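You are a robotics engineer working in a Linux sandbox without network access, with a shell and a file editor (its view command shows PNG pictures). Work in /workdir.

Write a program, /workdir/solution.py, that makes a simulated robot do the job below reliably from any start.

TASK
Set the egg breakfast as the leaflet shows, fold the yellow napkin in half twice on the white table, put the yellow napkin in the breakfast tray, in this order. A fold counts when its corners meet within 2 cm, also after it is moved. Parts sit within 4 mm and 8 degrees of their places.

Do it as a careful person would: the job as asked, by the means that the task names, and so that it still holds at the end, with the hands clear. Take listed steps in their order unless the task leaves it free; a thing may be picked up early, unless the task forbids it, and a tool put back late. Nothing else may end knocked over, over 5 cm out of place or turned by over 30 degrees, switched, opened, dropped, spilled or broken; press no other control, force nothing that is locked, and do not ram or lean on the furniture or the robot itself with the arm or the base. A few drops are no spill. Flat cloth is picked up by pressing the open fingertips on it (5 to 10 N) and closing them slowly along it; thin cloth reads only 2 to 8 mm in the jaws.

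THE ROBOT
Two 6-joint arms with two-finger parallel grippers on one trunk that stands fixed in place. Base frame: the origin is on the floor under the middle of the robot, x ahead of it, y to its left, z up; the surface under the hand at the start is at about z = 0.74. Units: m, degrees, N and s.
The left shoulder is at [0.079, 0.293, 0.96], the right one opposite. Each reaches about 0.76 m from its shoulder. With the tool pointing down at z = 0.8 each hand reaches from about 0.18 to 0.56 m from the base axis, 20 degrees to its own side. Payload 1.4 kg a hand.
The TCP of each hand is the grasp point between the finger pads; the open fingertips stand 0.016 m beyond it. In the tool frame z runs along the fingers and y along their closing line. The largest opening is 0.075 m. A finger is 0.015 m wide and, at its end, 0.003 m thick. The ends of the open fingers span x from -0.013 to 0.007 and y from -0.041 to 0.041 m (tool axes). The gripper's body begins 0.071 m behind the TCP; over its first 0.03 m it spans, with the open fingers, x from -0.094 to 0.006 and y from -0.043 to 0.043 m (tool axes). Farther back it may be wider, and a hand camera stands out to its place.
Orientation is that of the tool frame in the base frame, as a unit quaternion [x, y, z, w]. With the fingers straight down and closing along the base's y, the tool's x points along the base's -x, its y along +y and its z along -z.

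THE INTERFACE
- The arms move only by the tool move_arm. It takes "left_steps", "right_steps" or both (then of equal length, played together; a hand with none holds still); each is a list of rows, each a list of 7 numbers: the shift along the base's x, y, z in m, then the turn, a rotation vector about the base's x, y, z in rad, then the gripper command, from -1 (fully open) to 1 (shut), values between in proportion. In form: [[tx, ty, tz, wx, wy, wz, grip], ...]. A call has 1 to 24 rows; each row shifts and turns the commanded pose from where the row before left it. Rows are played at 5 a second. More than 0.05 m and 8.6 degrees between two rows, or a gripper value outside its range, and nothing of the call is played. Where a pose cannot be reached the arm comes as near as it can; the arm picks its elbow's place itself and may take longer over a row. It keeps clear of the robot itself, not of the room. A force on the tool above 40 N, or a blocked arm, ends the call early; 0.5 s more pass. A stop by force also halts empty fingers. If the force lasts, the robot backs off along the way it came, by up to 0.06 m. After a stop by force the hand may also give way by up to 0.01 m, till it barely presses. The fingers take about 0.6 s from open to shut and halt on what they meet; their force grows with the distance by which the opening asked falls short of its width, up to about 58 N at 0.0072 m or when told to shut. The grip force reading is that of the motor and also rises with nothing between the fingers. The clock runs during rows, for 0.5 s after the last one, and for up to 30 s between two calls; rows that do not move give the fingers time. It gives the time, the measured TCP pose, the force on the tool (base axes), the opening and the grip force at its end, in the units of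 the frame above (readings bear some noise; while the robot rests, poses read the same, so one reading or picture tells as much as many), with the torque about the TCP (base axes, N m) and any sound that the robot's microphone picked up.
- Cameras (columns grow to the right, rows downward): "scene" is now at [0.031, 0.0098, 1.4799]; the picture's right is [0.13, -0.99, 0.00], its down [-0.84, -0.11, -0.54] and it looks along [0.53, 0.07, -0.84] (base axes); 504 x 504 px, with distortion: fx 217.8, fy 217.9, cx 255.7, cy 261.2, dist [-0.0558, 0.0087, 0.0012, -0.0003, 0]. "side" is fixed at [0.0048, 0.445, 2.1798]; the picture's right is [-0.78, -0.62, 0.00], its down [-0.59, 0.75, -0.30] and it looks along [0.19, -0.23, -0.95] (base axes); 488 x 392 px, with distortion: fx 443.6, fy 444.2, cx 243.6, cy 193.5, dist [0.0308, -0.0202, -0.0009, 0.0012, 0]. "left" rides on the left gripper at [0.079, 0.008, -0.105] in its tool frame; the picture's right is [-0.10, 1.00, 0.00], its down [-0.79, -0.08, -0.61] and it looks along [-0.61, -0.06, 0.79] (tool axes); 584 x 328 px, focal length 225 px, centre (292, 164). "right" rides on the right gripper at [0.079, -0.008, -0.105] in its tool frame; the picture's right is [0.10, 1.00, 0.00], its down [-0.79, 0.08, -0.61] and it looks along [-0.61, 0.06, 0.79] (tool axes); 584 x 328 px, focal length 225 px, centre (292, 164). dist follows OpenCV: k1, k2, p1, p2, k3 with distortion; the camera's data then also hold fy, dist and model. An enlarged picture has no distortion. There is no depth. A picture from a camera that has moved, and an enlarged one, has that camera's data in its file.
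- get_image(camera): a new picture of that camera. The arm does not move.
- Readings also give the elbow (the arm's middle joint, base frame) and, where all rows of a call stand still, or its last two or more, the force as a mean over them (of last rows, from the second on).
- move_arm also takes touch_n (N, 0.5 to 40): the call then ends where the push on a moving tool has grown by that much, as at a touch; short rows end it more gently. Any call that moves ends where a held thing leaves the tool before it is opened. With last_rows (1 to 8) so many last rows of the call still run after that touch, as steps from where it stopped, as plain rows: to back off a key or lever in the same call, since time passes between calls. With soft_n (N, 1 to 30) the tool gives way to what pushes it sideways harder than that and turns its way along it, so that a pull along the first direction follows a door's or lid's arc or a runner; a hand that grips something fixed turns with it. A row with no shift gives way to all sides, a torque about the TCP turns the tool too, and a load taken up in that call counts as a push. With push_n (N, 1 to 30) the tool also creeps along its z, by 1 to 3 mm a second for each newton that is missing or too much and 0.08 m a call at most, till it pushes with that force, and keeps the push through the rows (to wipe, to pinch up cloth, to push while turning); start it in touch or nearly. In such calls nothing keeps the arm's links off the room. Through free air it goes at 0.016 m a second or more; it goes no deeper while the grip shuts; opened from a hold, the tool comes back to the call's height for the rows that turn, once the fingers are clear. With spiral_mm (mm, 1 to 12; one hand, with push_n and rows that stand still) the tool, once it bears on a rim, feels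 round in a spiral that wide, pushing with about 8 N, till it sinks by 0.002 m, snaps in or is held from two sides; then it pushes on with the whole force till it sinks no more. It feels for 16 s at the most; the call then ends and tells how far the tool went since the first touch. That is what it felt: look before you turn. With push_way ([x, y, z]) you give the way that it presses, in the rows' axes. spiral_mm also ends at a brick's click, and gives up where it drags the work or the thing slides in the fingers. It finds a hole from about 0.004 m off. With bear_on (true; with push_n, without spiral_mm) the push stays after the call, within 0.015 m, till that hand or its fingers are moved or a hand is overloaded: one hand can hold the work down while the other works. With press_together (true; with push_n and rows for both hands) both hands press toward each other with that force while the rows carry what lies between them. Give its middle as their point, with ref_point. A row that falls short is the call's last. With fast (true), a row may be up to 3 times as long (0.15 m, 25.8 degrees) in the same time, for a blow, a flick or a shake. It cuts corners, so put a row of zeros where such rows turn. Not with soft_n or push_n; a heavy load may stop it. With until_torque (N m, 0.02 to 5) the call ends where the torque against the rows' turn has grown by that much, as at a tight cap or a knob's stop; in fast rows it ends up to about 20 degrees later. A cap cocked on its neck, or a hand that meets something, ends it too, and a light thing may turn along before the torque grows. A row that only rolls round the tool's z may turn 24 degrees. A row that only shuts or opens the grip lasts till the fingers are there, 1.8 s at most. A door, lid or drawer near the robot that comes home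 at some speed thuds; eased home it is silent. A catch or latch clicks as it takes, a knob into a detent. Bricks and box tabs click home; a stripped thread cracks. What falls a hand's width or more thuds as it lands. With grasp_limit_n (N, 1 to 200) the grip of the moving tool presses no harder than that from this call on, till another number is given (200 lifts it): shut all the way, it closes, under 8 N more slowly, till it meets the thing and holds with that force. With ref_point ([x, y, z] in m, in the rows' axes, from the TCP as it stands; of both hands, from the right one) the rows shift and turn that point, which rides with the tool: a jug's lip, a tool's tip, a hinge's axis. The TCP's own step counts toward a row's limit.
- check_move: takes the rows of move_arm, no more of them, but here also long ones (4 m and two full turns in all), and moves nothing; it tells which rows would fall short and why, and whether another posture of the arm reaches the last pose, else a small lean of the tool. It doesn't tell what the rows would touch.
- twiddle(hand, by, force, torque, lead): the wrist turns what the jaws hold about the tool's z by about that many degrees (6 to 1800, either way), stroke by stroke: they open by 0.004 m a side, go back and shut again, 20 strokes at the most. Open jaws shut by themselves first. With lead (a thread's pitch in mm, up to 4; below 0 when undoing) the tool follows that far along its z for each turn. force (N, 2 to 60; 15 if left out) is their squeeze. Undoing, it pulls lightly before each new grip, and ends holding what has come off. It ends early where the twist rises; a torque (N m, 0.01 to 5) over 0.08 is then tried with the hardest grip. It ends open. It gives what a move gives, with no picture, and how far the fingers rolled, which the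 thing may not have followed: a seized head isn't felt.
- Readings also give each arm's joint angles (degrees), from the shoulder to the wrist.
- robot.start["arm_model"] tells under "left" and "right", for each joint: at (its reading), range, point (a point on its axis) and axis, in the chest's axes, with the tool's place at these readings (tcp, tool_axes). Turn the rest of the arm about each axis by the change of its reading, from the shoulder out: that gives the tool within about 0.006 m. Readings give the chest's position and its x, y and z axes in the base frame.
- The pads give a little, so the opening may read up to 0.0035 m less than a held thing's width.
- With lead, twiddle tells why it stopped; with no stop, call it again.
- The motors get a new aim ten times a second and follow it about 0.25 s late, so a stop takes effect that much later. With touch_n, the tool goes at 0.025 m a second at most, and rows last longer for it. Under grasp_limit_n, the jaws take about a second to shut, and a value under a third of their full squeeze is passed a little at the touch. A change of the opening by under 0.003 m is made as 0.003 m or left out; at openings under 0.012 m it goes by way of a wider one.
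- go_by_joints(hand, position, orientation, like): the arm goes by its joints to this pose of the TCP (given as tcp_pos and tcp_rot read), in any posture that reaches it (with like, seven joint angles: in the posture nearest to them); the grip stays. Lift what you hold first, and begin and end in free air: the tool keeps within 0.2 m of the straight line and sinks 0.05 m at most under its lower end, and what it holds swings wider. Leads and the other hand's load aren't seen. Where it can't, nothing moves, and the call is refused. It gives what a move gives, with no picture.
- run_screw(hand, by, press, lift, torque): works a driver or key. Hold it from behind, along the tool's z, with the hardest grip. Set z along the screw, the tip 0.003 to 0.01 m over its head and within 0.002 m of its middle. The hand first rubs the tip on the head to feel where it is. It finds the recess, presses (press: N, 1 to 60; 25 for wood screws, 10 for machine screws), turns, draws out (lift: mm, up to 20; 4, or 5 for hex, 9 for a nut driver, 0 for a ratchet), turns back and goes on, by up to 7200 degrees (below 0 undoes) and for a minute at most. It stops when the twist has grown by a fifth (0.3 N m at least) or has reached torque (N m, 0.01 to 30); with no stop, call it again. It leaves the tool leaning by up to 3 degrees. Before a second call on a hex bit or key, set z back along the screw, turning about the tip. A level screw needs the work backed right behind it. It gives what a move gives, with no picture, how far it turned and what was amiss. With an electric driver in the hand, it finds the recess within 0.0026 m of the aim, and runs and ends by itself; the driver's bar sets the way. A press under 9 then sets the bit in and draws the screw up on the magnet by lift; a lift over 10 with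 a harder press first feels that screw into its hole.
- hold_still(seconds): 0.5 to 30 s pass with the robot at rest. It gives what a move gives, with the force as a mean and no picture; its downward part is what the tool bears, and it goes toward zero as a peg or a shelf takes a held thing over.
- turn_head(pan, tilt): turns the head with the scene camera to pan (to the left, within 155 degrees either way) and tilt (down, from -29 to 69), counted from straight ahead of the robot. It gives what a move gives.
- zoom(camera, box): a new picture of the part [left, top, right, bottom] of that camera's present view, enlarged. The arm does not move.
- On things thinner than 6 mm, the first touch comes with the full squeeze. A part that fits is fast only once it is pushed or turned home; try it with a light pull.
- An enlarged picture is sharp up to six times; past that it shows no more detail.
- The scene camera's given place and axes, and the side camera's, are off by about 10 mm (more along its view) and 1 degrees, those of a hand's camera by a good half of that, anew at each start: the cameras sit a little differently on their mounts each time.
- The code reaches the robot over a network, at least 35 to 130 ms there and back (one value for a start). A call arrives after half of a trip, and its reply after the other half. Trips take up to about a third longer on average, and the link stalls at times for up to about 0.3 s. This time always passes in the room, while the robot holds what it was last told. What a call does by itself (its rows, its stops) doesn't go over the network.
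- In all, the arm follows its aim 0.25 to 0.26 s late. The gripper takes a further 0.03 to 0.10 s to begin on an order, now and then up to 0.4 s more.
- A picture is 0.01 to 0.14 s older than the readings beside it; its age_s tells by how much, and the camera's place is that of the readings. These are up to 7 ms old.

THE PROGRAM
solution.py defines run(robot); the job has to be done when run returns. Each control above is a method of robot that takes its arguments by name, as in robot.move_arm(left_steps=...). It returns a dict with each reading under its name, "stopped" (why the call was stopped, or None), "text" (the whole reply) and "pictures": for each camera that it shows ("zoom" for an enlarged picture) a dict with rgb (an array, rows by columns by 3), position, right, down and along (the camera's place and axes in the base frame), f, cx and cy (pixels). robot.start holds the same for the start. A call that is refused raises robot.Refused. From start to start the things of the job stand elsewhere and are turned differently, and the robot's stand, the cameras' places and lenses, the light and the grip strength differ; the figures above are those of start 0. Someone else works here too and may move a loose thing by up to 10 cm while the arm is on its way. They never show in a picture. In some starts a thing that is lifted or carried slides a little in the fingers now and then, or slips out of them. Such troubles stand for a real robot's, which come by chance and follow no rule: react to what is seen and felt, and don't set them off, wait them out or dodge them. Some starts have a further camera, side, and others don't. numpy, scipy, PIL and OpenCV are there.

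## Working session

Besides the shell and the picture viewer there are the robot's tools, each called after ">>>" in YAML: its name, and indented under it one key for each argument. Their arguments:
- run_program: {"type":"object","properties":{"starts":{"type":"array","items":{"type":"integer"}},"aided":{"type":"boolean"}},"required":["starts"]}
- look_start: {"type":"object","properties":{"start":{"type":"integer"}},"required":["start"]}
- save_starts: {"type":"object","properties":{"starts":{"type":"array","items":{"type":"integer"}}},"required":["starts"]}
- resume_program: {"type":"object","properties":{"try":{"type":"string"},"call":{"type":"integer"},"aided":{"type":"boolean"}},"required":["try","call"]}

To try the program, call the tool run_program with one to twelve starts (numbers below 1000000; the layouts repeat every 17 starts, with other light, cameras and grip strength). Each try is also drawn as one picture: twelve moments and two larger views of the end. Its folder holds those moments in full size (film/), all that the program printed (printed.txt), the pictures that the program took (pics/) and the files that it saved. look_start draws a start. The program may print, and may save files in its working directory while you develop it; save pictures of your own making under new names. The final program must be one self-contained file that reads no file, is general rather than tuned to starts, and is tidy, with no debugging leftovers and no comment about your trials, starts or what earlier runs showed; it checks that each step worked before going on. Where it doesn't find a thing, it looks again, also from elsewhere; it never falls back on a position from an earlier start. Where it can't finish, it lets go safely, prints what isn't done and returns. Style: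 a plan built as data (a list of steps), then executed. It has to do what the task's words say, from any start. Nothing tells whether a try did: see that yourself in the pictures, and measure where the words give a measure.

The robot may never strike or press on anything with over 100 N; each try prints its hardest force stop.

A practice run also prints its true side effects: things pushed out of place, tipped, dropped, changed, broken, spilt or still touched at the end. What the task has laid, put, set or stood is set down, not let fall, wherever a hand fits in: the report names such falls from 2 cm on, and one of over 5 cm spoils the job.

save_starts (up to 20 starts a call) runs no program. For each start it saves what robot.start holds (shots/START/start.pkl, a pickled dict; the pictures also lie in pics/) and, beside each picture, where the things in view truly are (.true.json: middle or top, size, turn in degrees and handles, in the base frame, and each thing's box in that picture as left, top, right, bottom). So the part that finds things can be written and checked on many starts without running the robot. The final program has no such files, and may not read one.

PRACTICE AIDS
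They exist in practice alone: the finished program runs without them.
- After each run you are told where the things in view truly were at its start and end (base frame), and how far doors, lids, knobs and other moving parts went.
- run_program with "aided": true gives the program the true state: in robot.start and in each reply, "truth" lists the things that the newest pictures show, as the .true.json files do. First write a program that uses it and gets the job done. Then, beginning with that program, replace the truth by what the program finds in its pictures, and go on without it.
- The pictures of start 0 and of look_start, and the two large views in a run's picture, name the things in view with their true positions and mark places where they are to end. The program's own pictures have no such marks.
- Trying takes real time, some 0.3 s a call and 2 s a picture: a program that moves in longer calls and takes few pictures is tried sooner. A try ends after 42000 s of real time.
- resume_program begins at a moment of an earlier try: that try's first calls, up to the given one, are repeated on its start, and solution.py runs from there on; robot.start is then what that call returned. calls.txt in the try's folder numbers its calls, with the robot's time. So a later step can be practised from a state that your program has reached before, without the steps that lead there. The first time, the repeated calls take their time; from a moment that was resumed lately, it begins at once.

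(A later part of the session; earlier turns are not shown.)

View /workdir/tmp/m.png

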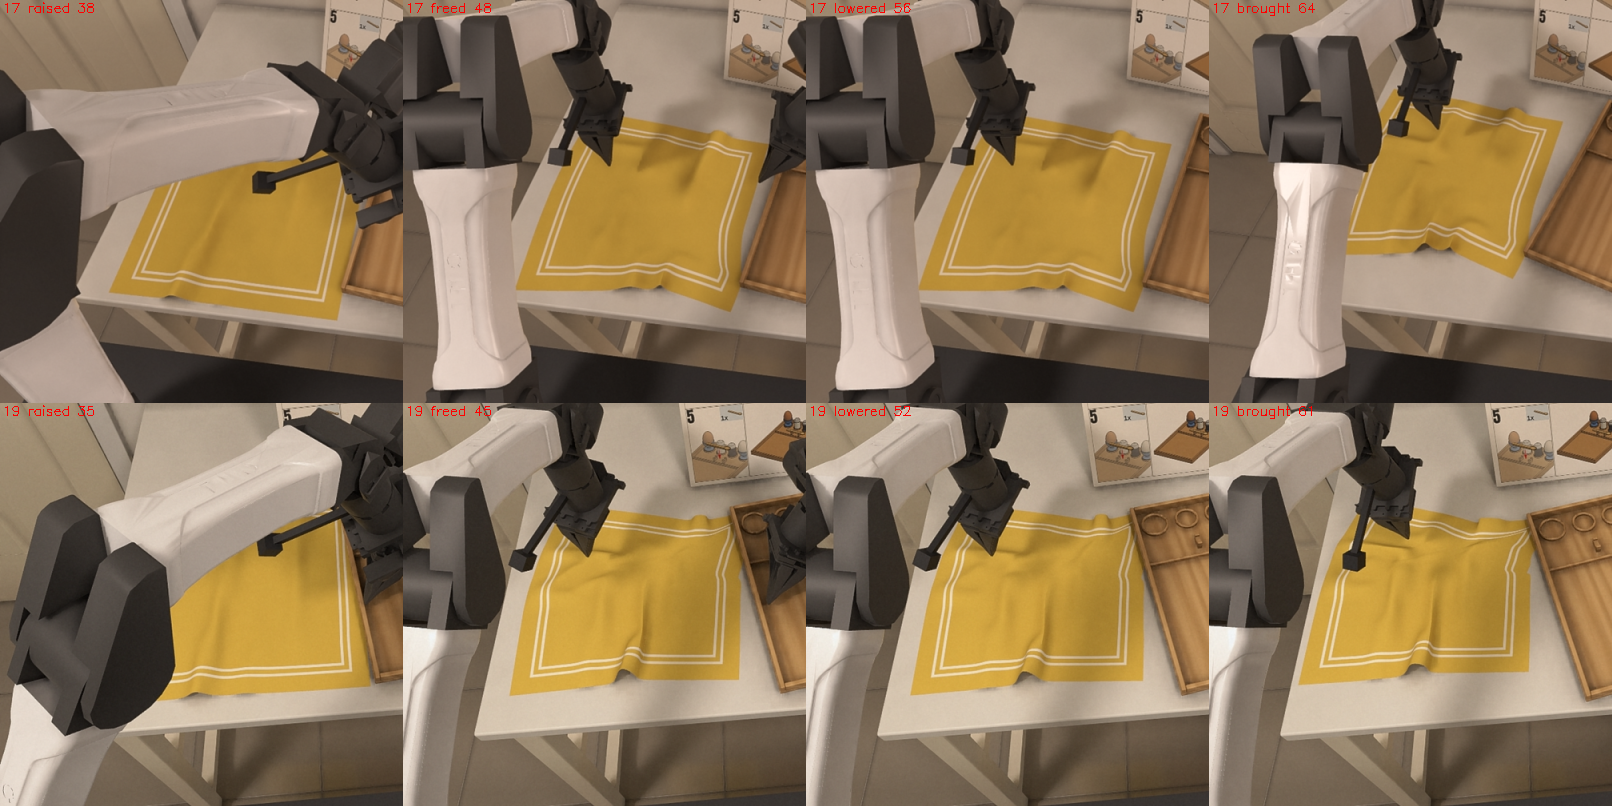

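```bash
cd /workdir; for s in 18 20 21 22 23 26 27 30 31 33; do echo "== $s $(head -1 runs/022_start$s/log.txt | cut -d']' -f2-)"; grep -E "holds \[|     (hung|laid half|came back|placed|R gone|L gone) |\] by " runs/022_start$s/log.txt | head -8 | sed -E 's/^\[[^]]*\] +//; s/, /,/g' | cut -c1-200; done
```

```text
== 18  variant [0.17 0.13 0.25] 0.04 36 -0.005 0.16 145 0.17 45
L holds [-18.7  18.3  10.3]
holds [(18.6,20.5),(37.2,20.0)] span 288.2 294.2 nu 0
hung [[411,149,51],[350,496,39],[329,469,382],[360,144,355]]  1.122
laid half [[385,149,1],[357,483,0],[539,483,185],[567,152,158]]  0.925
came back [[394,147,1],[350,482,0],[402,490,84],[438,145,70]] 03:[-44,2,-69] 12:[-52,-8,-84] 0.824
by [array([8.7,5.8]),array([13.3, 6.2])] [array([1.8,3.8]),array([22.2, 5.2])] tails [array([-16.9, 23. ]),array([ -3.3,-41.7])]
placed [[399,141,0],[334,480,0],[353,487,23],[416,139,21]] 03:[-17,2,-21] 12:[-19,-7,-23] 0.763
R gone [[397,143,4],[334,481,0],[353,487,23],[409,140,8]] 03:[-12,3,-4] 12:[-19,-6,-23] 0.763
== 20  variant [0.15 0.11 0.27] 0.05 36 -0.005 0.16 145 0.182 45
L holds [-19.6  19.6   6.9]
holds [(20.0,20.3),(42.2,20.0)] span 281.9 287.1 nu -6
hung [[395,112,19],[355,463,39],[329,424,382],[353,95,348]]  1.122
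laid half [[376,86,8],[381,438,0],[537,440,180],[556,99,153]]  0.92
came back [[365,89,0],[383,437,0],[423,437,82],[412,90,59]] 03:[-47,-1,-59] 12:[-40,0,-82] 0.822
by [array([33.3, 2.5]),array([4.7,0.5])] [array([35.1, 4.5]),array([-7.1, 1.5])] tails [array([-18.9, 22.2]),array([-19.2,-44.6])]
placed [[354,85,0],[386,435,0],[385,435,20],[366,89,8]] 03:[-12,-4,-8] 12:[1,0,-20] 0.763
R gone [[356,82,0],[386,434,0],[385,435,20],[365,91,5]] 03:[-9,-9,-5] 12:[1,-1,-20] 0.76
== 21  variant [0.17 0.13 0.25] 0.045 36 0.001 0.16 145 0.17 60
L holds [-20.2  21.1   9.6]
holds [(21.6,21.5),(39.2,20.0)] span 290.3 284.3 nu -1
hung [[387,121,33],[373,449,45],[333,422,385],[351,92,359]]  1.125
laid half [[392,93,0],[407,432,3],[542,438,177],[555,100,164]]  0.917
came back [[391,92,0],[409,432,2],[454,433,81],[433,93,74]] 03:[-42,-1,-74] 12:[-45,-1,-79] 0.821
by [array([58.8, 3.8]),array([20.2, 1.2])] [array([59.6, 3.4]),array([19.2, 0.6])] tails [array([-13.6, 17.9]),array([-13.4,-40.9])]
placed [[390,90,0],[408,432,2],[414,429,19],[399,89,19]] 03:[-9,1,-19] 12:[-6,3,-17] 0.789
R gone [[388,92,0],[408,432,2],[414,430,19],[383,100,9]] 03:[5,-8,-9] 12:[-6,2,-17] 0.788
== 22  variant [0.15 0.11 0.27] 0.04 36 0.001 0.16 135 0.182 60
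L holds [-16.7  15.    6.3]
holds [(15.1,17.3),(36.9,20.0)] span 297.7 296.0 nu -8
hung [[396,73,25],[366,419,46],[344,382,383],[340,46,356]]  1.123
laid half [[409,49,0],[376,399,0],[553,381,177],[545,34,157]]  0.917
came back [[409,49,0],[361,399,0],[420,399,81],[446,50,68]] 03:[-37,-1,-68] 12:[-59,0,-81] 0.821
by [array([16.,14.]),array([49.,14.])] [array([ 1.,14.]),array([49.,14.])] tails [array([-14.2, 18.1]),array([-20. ,-39.2])]
placed [[410,49,0],[331,396,0],[362,395,15],[415,49,21]] 03:[-5,0,-21] 12:[-31,1,-15] 0.765
R gone [[376,51,0],[332,400,0],[361,396,15],[385,57,11]] 03:[-9,-6,-11] 12:[-29,4,-15] 0.758
== 23  variant [0.17 0.13 0.25] 0.05 36 -0.005 0.172 135 0.17 30
L holds [-17.   20.2  13.3]
holds [(20.9,20.7),(41.4,20.0)] span 281.5 282.0 nu 0
hung [[396,9,31],[379,341,50],[342,323,393],[350,-16,355]]  1.133
laid half [[393,3,0],[398,337,0],[550,325,202],[542,-13,152]]  0.942
came back [[402,2,0],[394,341,0],[452,336,84],[437,-12,66]] 03:[-35,14,-66] 12:[-58,5,-84] 0.824
by [array([38.,10.]),array([33.,10.])] [array([34. ,11.5]),array([42. ,11.5])] tails [array([-4.9,19.5]),array([ -8.9,-51.5])]
placed [[402,1,0],[392,341,11],[407,337,22],[412,-11,13]] 03:[-10,12,-13] 12:[-15,4,-11] 0.768
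R gone [[403,0,0],[391,342,11],[407,338,22],[408,-8,4]] 03:[-5,8,-4] 12:[-16,4,-11] 0.77
== 26  variant [0.15 0.11 0.27] 0.045 36 -0.005 0.172 135 0.182 30
L holds [-18.2  18.1  11. ]
holds [(17.1,22.0),(40.4,20.0)] span 286.5 294.0 nu -6
hung [[393,53,29],[379,400,44],[342,375,387],[344,41,356]]  1.127
laid half [[391,48,0],[370,390,0],[552,379,201],[551,40,177]]  0.941
came back [[403,50,0],[359,389,0],[418,392,88],[425,54,51]] 03:[-22,-4,-51] 12:[-59,-3,-88] 0.828
by [array([10., 9.]),array([31., 9.])] [array([-1. , 9.5]),array([43. , 9.5])] tails [array([-15.2, 24.6]),array([-24.7,-36.1])]
placed [[407,50,0],[339,387,0],[364,389,23],[408,46,10]] 03:[-1,4,-10] 12:[-25,-2,-23] 0.764
R gone [[407,50,0],[339,387,0],[364,389,23],[408,42,1]] 03:[-1,8,-1] 12:[-25,-2,-23] 0.763
== 27  variant [0.17 0.13 0.25] 0.04 36 0.001 0.172 145 0.17 45
L holds [-20.5  18.3  11.9]
holds [(18.3,23.8),(42.8,20.0)] span 289.9 295.7 nu 1
hung [[400,-68,39],[369,278,33],[345,280,381],[339,-65,354]]  1.121
laid half [[382,-80,0],[366,270,0],[555,285,196],[539,-48,149]]  0.936
came back [[374,-81,0],[373,268,0],[413,270,88],[420,-75,62]] 03:[-46,-6,-62] 12:[-40,-2,-88] 0.828
by [array([  6.,-15.]),array([ 22.,-15.])] [array([ 13. ,-16.5]),array([ 14. ,-16.5])] tails [array([-20. , 21.4]),array([-19. ,-38.2])]
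placed [[369,-83,0],[368,268,0],[380,266,21],[381,-82,15]] 03:[-12,-1,-15] 12:[-12,2,-21] 0.77
R gone [[369,-82,0],[368,268,0],[380,266,21],[380,-80,2]] 03:[-11,-2,-2] 12:[-12,2,-21] 0.761
== 30  variant [0.15 0.11 0.27] 0.05 36 0.001 0.172 145 0.182 45
L holds [-17.7  17.9   8.3]
holds [(15.6,20.7),(56.0,20.0)] span 278.4 281.6 nu -1
hung [[406,59,28],[334,380,37],[342,379,380],[344,42,356]]  1.12
laid half [[441,49,0],[360,363,0],[551,386,186],[552,38,174]]  0.926
came back [[445,48,1],[361,360,0],[402,383,83],[463,34,68]] 03:[-18,14,-67] 12:[-41,-23,-83] 0.823
by [array([ 0.,-4.]),array([60.,-4.])] [array([ 1. ,-5.5]),array([60. ,-5.5])] tails [array([-15.4, 21. ]),array([-13.4,-56.6])]
placed [[443,55,1],[343,360,0],[363,378,18],[430,31,17]] 03:[13,24,-16] 12:[-20,-18,-18] 0.771
R gone [[419,54,0],[344,362,0],[363,378,18],[400,32,9]] 03:[19,22,-9] 12:[-19,-16,-18] 0.77
== 31  variant [0.17 0.13 0.25] 0.045 36 -0.005 0.16 145 0.17 60
L holds [-19.4  20.   19.1]
holds [(22.4,25.2),(40.1,20.0)] span 281.5 284.2 nu -1
hung [[394,116,15],[383,456,49],[340,405,390],[355,93,358]]  1.13
laid half [[392,123,0],[450,417,0],[538,424,172],[562,101,167]]  0.912
came back [[398,118,0],[451,419,0],[481,441,88],[438,103,63]] 03:[-40,15,-63] 12:[-30,-22,-88] 0.828
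by [array([58. ,11.3]),array([21.8, 8.7])] [array([58.3, 9.6]),array([27.6, 7.4])] tails [array([12.4,30. ]),array([ -8.,-44.])]
placed [[384,110,0],[452,414,0],[432,429,19],[429,103,33]] 03:[-45,7,-33] 12:[20,-15,-19] 0.773
R gone [[377,109,0],[452,414,0],[432,429,19],[404,97,4]] 03:[-27,12,-4] 12:[20,-15,-19] 0.766
== 33  variant [0.15 0.11 0.27] 0.04 36 -0.005 0.16 135 0.182 60
L holds [-18.7  17.7  10.7]
holds [(17.5,21.6),(27.1,20.0)] span 299.6 300.1 nu -6
hung [[419,-55,38],[377,282,36],[348,276,378],[340,-66,354]]  1.118
laid half [[385,-83,0],[371,272,0],[559,277,180],[549,-73,154]]  0.92
came back [[375,-82,0],[380,270,0],[421,261,81],[426,-89,67]] 03:[-51,7,-67] 12:[-41,9,-81] 0.821
by [array([ 11. ,-15.5]),array([ 25. ,-15.5])] [array([ 20.,-16.]),array([ 15.,-16.])] tails [array([-10.1, 17.4]),array([-13.3,-40.8])]
placed [[369,-85,0],[379,270,0],[386,260,17],[386,-92,22]] 03:[-17,7,-22] 12:[-7,10,-17] 0.767
R gone [[366,-84,0],[379,271,0],[385,261,17],[377,-84,10]] 03:[-11,0,-10] 12:[-6,10,-17] 0.759
```

```bash
cd /workdir; for s in 18 20 21 22 23 26 27 33; do echo "== $s $(head -1 runs/022_start$s/log.txt | cut -d']' -f3-)"; awk '/FOLD 1/{p=1} p' runs/022_start$s/log.txt | grep -E "fold over|     (FOLD 1|gripped|top|over|nearly|placed|gone|FOLD 2) |\] by " | head -10 | sed -E 's/^\[[^]]*\] +//; s/, /,/g' | cut -c1-170; done
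```

```text
== 18  0.04 36 -0.005 0.16 145 0.17 45
FOLD 1 [[397,143,3],[334,481,0],[349,488,1],[410,140,6]] 03:[-13,3,-3] 12:[-15,-7,-1] 0.754
gripped [[392,189,4],[341,530,7],[354,532,22],[404,187,8]] 03:[-12,2,-4] 12:[-13,-2,-15] 0.762
fold over: along 45.3 bite 18.5 yaw 8 S 338.3 ua 0.5
top [[392,189,3],[362,374,176],[375,366,180],[404,186,8]] 03:[-12,3,-5] 12:[-13,8,-4] 0.92
over [[392,188,3],[381,229,73],[395,228,75],[406,184,3]] 03:[-14,4,0] 12:[-14,1,-2] 01:[11,-41,-70] 32:[11,-44,-72] 0.819
nearly [[401,177,0],[386,205,38],[399,204,41],[417,172,3]] 03:[-16,5,-3] 12:[-13,1,-3] 01:[15,-28,-38] 32:[18,-32,-38] 0.785
by [ 1. -2.] [ 11.  -13.5]
placed [[402,173,0],[399,176,14],[414,175,16],[418,167,2]] 03:[-16,6,-2] 12:[-15,1,-2] 01:[3,-3,-14] 32:[4,-8,-14] 0.77
gone [[401,170,0],[400,171,0],[415,168,1],[418,164,0]] 03:[-17,6,0] 12:[-15,3,-1] 01:[1,-1,0] 32:[3,-4,-1] 0.771
FOLD 2 [[401,170,0],[398,172,1],[415,169,1],[417,164,1]] 03:[-16,6,-1] 12:[-17,3,0] 01:[3,-2,-1] 32:[2,-5,0] 0.77
== 20  0.05 36 -0.005 0.16 145 0.182 45
FOLD 1 [[356,82,0],[386,434,0],[378,436,1],[365,91,5]] 03:[-9,-9,-5] 12:[8,-2,-1] 0.757
gripped [[360,140,0],[389,492,1],[380,489,25],[368,149,5]] 03:[-8,-9,-5] 12:[9,3,-24] 0.768
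fold over: along 51.9 bite 21.4 yaw -3 S 333.7 ua 0.55
top [[360,140,0],[392,337,194],[368,307,195],[370,147,5]] 03:[-10,-7,-5] 12:[24,30,-1] 0.946
over [[360,140,0],[367,205,94],[363,192,74],[371,146,6]] 03:[-11,-6,-6] 12:[4,13,20] 01:[-7,-65,-94] 32:[8,-46,-68] 0.834
nearly [[360,140,0],[356,164,38],[367,158,26],[371,146,6]] 03:[-11,-6,-6] 12:[-11,6,12] 01:[4,-24,-38] 32:[4,-12,-20] 0.789
by [ 1.5 -1.5] [ 1.5 -1.5]
placed [[361,137,0],[361,148,18],[367,146,2],[371,143,1]] 03:[-10,-6,-1] 12:[-6,2,16] 01:[0,-11,-18] 32:[4,-3,-1] 0.784
gone [[351,128,0],[359,137,18],[359,135,1],[362,133,1]] 03:[-11,-5,-1] 12:[0,2,17] 01:[-8,-9,-18] 32:[3,-2,0] 0.783
FOLD 2 [[351,128,0],[352,139,17],[359,134,1],[361,133,1]] 03:[-10,-5,-1] 12:[-7,5,16] 01:[-1,-11,-17] 32:[2,-1,0] 0.783
== 21  0.045 36 0.001 0.16 145 0.17 60
FOLD 1 [[388,92,0],[409,433,1],[412,431,7],[383,100,9]] 03:[5,-8,-9] 12:[-3,2,-6] 0.788
gripped [[376,145,0],[410,488,13],[410,487,13],[389,156,9]] 03:[-13,-11,-9] 12:[0,1,0] 0.781
fold over: along 51.9 bite 18.8 yaw -5 S 328.6 ua 0.53
top [[374,149,0],[399,316,181],[398,313,177],[387,159,10]] 03:[-13,-10,-10] 12:[1,3,4] 0.933
over [[374,149,0],[389,202,74],[388,201,69],[387,160,10]] 03:[-13,-11,-10] 12:[1,1,5] 01:[-15,-53,-74] 32:[-1,-41,-59] 0.82
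nearly [[374,148,0],[390,174,24],[389,174,21],[387,158,10]] 03:[-13,-10,-10] 12:[1,0,3] 01:[-16,-26,-24] 32:[-2,-16,-11] 0.785
by [-2.  4.] [-2.   2.5]
placed [[373,146,0],[386,165,5],[385,162,5],[387,155,5]] 03:[-14,-9,-5] 12:[1,3,0] 01:[-13,-19,-5] 32:[2,-7,0] 0.783
gone [[360,119,0],[373,137,6],[371,137,6],[372,129,5]] 03:[-12,-10,-5] 12:[2,0,0] 01:[-13,-18,-6] 32:[1,-8,-1] 0.782
FOLD 2 [[359,119,0],[372,138,5],[370,137,5],[372,129,4]] 03:[-13,-10,-4] 12:[2,1,0] 01:[-13,-19,-5] 32:[2,-8,-1] 0.782
== 22  0.04 36 0.001 0.16 135 0.182 60
FOLD 1 [[376,51,0],[330,401,0],[357,397,4],[385,57,11]] 03:[-9,-6,-11] 12:[-27,4,-4] 0.758
gripped [[376,82,0],[340,434,0],[359,424,25],[384,89,11]] 03:[-8,-7,-11] 12:[-19,10,-25] 0.765
fold over: along 42.3 bite 20.1 yaw 5 S 331.9 ua 0.56
top [[376,82,0],[360,265,188],[372,234,188],[387,86,10]] 03:[-11,-4,-10] 12:[-12,31,0] 0.939
over [[376,82,0],[363,135,86],[381,132,70],[389,85,10]] 03:[-13,-3,-10] 12:[-18,3,16] 01:[13,-53,-86] 32:[8,-47,-60] 0.826
nearly [[376,82,0],[369,101,47],[387,104,34],[391,82,9]] 03:[-15,0,-9] 12:[-18,-3,13] 01:[7,-19,-47] 32:[4,-22,-25] 0.791
by [ 2.5 -2. ] [ 3.5 -3.5]
placed [[373,79,0],[376,79,15],[393,89,12],[393,77,0]] 03:[-20,2,0] 12:[-17,-10,3] 01:[-3,0,-15] 32:[0,-12,-12] 0.774
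gone [[366,44,0],[354,49,7],[381,55,5],[385,43,2]] 03:[-19,1,-2] 12:[-27,-6,2] 01:[12,-5,-7] 32:[4,-12,-3] 0.772
FOLD 2 [[366,43,0],[355,49,12],[381,54,4],[385,42,2]] 03:[-19,1,-2] 12:[-26,-5,8] 01:[11,-6,-12] 32:[4,-12,-2] 0.772
== 23  0.05 36 -0.005 0.172 135 0.17 30
FOLD 1 [[403,0,0],[392,342,10],[404,336,7],[408,-8,4]] 03:[-5,8,-4] 12:[-12,6,3] 0.769
gripped [[410,45,0],[390,387,17],[401,380,15],[415,37,3]] 03:[-5,8,-3] 12:[-11,7,2] 0.769
fold over: along 49.6 bite 19.8 yaw 3 S 335.0 ua 0.51
top [[410,45,0],[394,208,177],[404,205,169],[417,37,3]] 03:[-7,8,-3] 12:[-10,3,8] 0.919
over [[410,45,0],[401,78,71],[412,81,61],[417,37,3]] 03:[-7,8,-3] 12:[-11,-3,10] 01:[9,-33,-71] 32:[5,-44,-58] 0.818
nearly [[410,45,0],[402,56,35],[412,64,27],[417,37,4]] 03:[-7,8,-4] 12:[-10,-8,8] 01:[8,-11,-35] 32:[5,-27,-23] 0.783
by [1. 0.] [1. 0.]
placed [[414,36,0],[410,36,9],[419,44,4],[422,29,7]] 03:[-8,7,-7] 12:[-9,-8,5] 01:[4,0,-9] 32:[3,-15,3] 0.781
gone [[401,10,0],[391,16,7],[405,19,3],[409,1,7]] 03:[-8,9,-7] 12:[-14,-3,4] 01:[10,-6,-7] 32:[4,-18,4] 0.78
FOLD 2 [[400,10,0],[389,17,6],[403,20,2],[407,2,5]] 03:[-7,8,-5] 12:[-14,-3,4] 01:[11,-7,-6] 32:[4,-18,3] 0.78
== 26  0.045 36 -0.005 0.172 135 0.182 30
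FOLD 1 [[407,50,0],[339,387,0],[358,388,1],[407,42,1]] 03:[0,8,-1] 12:[-19,-1,-1] 0.759
gripped [[407,94,0],[345,432,12],[363,431,21],[408,85,1]] 03:[-1,9,-1] 12:[-18,1,-9] 0.761
fold over: along 43.9 bite 26.1 yaw 9 S 328.9 ua 0.57
top [[407,94,0],[370,249,199],[388,239,198],[408,86,0]] 03:[-1,8,0] 12:[-18,10,1] 0.941
over [[407,94,0],[391,124,77],[405,133,81],[408,86,1]] 03:[-1,8,-1] 12:[-14,-9,-4] 01:[16,-30,-77] 32:[3,-47,-80] 0.827
nearly [[407,93,0],[394,106,43],[410,114,46],[408,85,1]] 03:[-1,8,-1] 12:[-16,-8,-3] 01:[13,-13,-43] 32:[-2,-29,-45] 0.793
by [0.  0.5] [ 0.  -0.5]
placed [[411,81,0],[402,89,13],[415,96,19],[414,70,1]] 03:[-3,11,-1] 12:[-13,-7,-6] 01:[9,-8,-13] 32:[-1,-26,-18] 0.778
gone [[409,64,0],[397,70,3],[415,76,8],[412,54,5]] 03:[-3,10,-5] 12:[-18,-6,-5] 01:[12,-6,-3] 32:[-3,-22,-3] 0.773
FOLD 2 [[407,65,0],[395,70,1],[413,76,1],[410,55,5]] 03:[-3,10,-5] 12:[-18,-6,0] 01:[12,-5,-1] 32:[-3,-21,4] 0.773
== 27  0.04 36 0.001 0.172 145 0.17 45
FOLD 1 [[369,-83,0],[367,268,0],[374,265,1],[380,-80,1]] 03:[-11,-3,-1] 12:[-7,3,-1] 0.755
gripped [[367,-12,0],[371,336,21],[378,330,28],[378,-10,1]] 03:[-11,-2,-1] 12:[-7,6,-7] 0.768
fold over: along 48.6 bite 28.2 yaw 0 S 333.5 ua 0.51
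top [[368,-12,0],[366,174,179],[370,168,173],[380,-10,2]] 03:[-12,-2,-2] 12:[-4,6,6] 0.926
over [[368,-12,0],[367,35,68],[371,39,66],[380,-10,2]] 03:[-12,-2,-2] 12:[-4,-4,2] 01:[1,-47,-68] 32:[9,-49,-64] 0.823
nearly [[368,-13,0],[368,15,38],[373,19,35],[380,-11,1]] 03:[-12,-2,-1] 12:[-5,-4,3] 01:[0,-28,-38] 32:[7,-30,-34] 0.788
by [1.5 0. ] [ 1.5 -1. ]
placed [[369,-15,0],[370,5,14],[382,-2,4],[381,-13,2]] 03:[-12,-2,-2] 12:[-12,7,10] 01:[-1,-20,-14] 32:[-1,-11,-2] 0.779
gone [[362,-38,0],[360,-18,0],[372,-23,1],[373,-36,1]] 03:[-11,-2,-1] 12:[-12,5,-1] 01:[2,-20,0] 32:[1,-13,0] 0.773
FOLD 2 [[361,-38,0],[358,-18,0],[371,-22,1],[372,-35,1]] 03:[-11,-3,-1] 12:[-13,4,-1] 01:[3,-20,0] 32:[1,-13,0] 0.773
== 33  0.04 36 -0.005 0.16 135 0.182 60
FOLD 1 [[366,-84,0],[379,272,0],[379,259,1],[377,-85,10]] 03:[-11,1,-10] 12:[0,13,-1] 0.758
gripped [[362,-10,0],[383,343,18],[379,330,16],[373,-11,10]] 03:[-11,1,-10] 12:[4,13,2] 0.762
fold over: along 51.9 bite 21.8 yaw -2 S 337.1 ua 0.54
top [[361,-10,0],[375,164,191],[371,156,178],[375,-11,10]] 03:[-14,1,-10] 12:[4,8,13] 0.938
over [[361,-10,0],[369,41,80],[370,35,57],[376,-11,10]] 03:[-15,1,-10] 12:[-1,6,23] 01:[-8,-51,-80] 32:[6,-46,-47] 0.821
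nearly [[361,-10,0],[370,19,44],[369,20,25],[376,-12,10]] 03:[-15,2,-10] 12:[1,-1,19] 01:[-9,-29,-44] 32:[7,-32,-15] 0.785
by [1. 0.] [ 1.  -0.5]
placed [[366,-28,0],[375,-5,17],[378,-8,11],[381,-29,13]] 03:[-15,1,-13] 12:[-3,3,6] 01:[-9,-23,-17] 32:[3,-21,2] 0.781
gone [[355,-57,0],[362,-37,7],[370,-36,9],[370,-57,12]] 03:[-15,0,-12] 12:[-8,-1,-2] 01:[-7,-20,-7] 32:[0,-21,3] 0.77
FOLD 2 [[355,-57,0],[359,-37,4],[371,-37,6],[371,-59,6]] 03:[-16,2,-6] 12:[-12,0,-2] 01:[-4,-20,-4] 32:[0,-22,0] 0.77
```

```bash
cd /workdir; python3 tmp/lab.py 022 0.62 6 "FOLD 1,top,over,placed:1,gone,FOLD 2" 18 20 23 33
```

```text
(no output)
```

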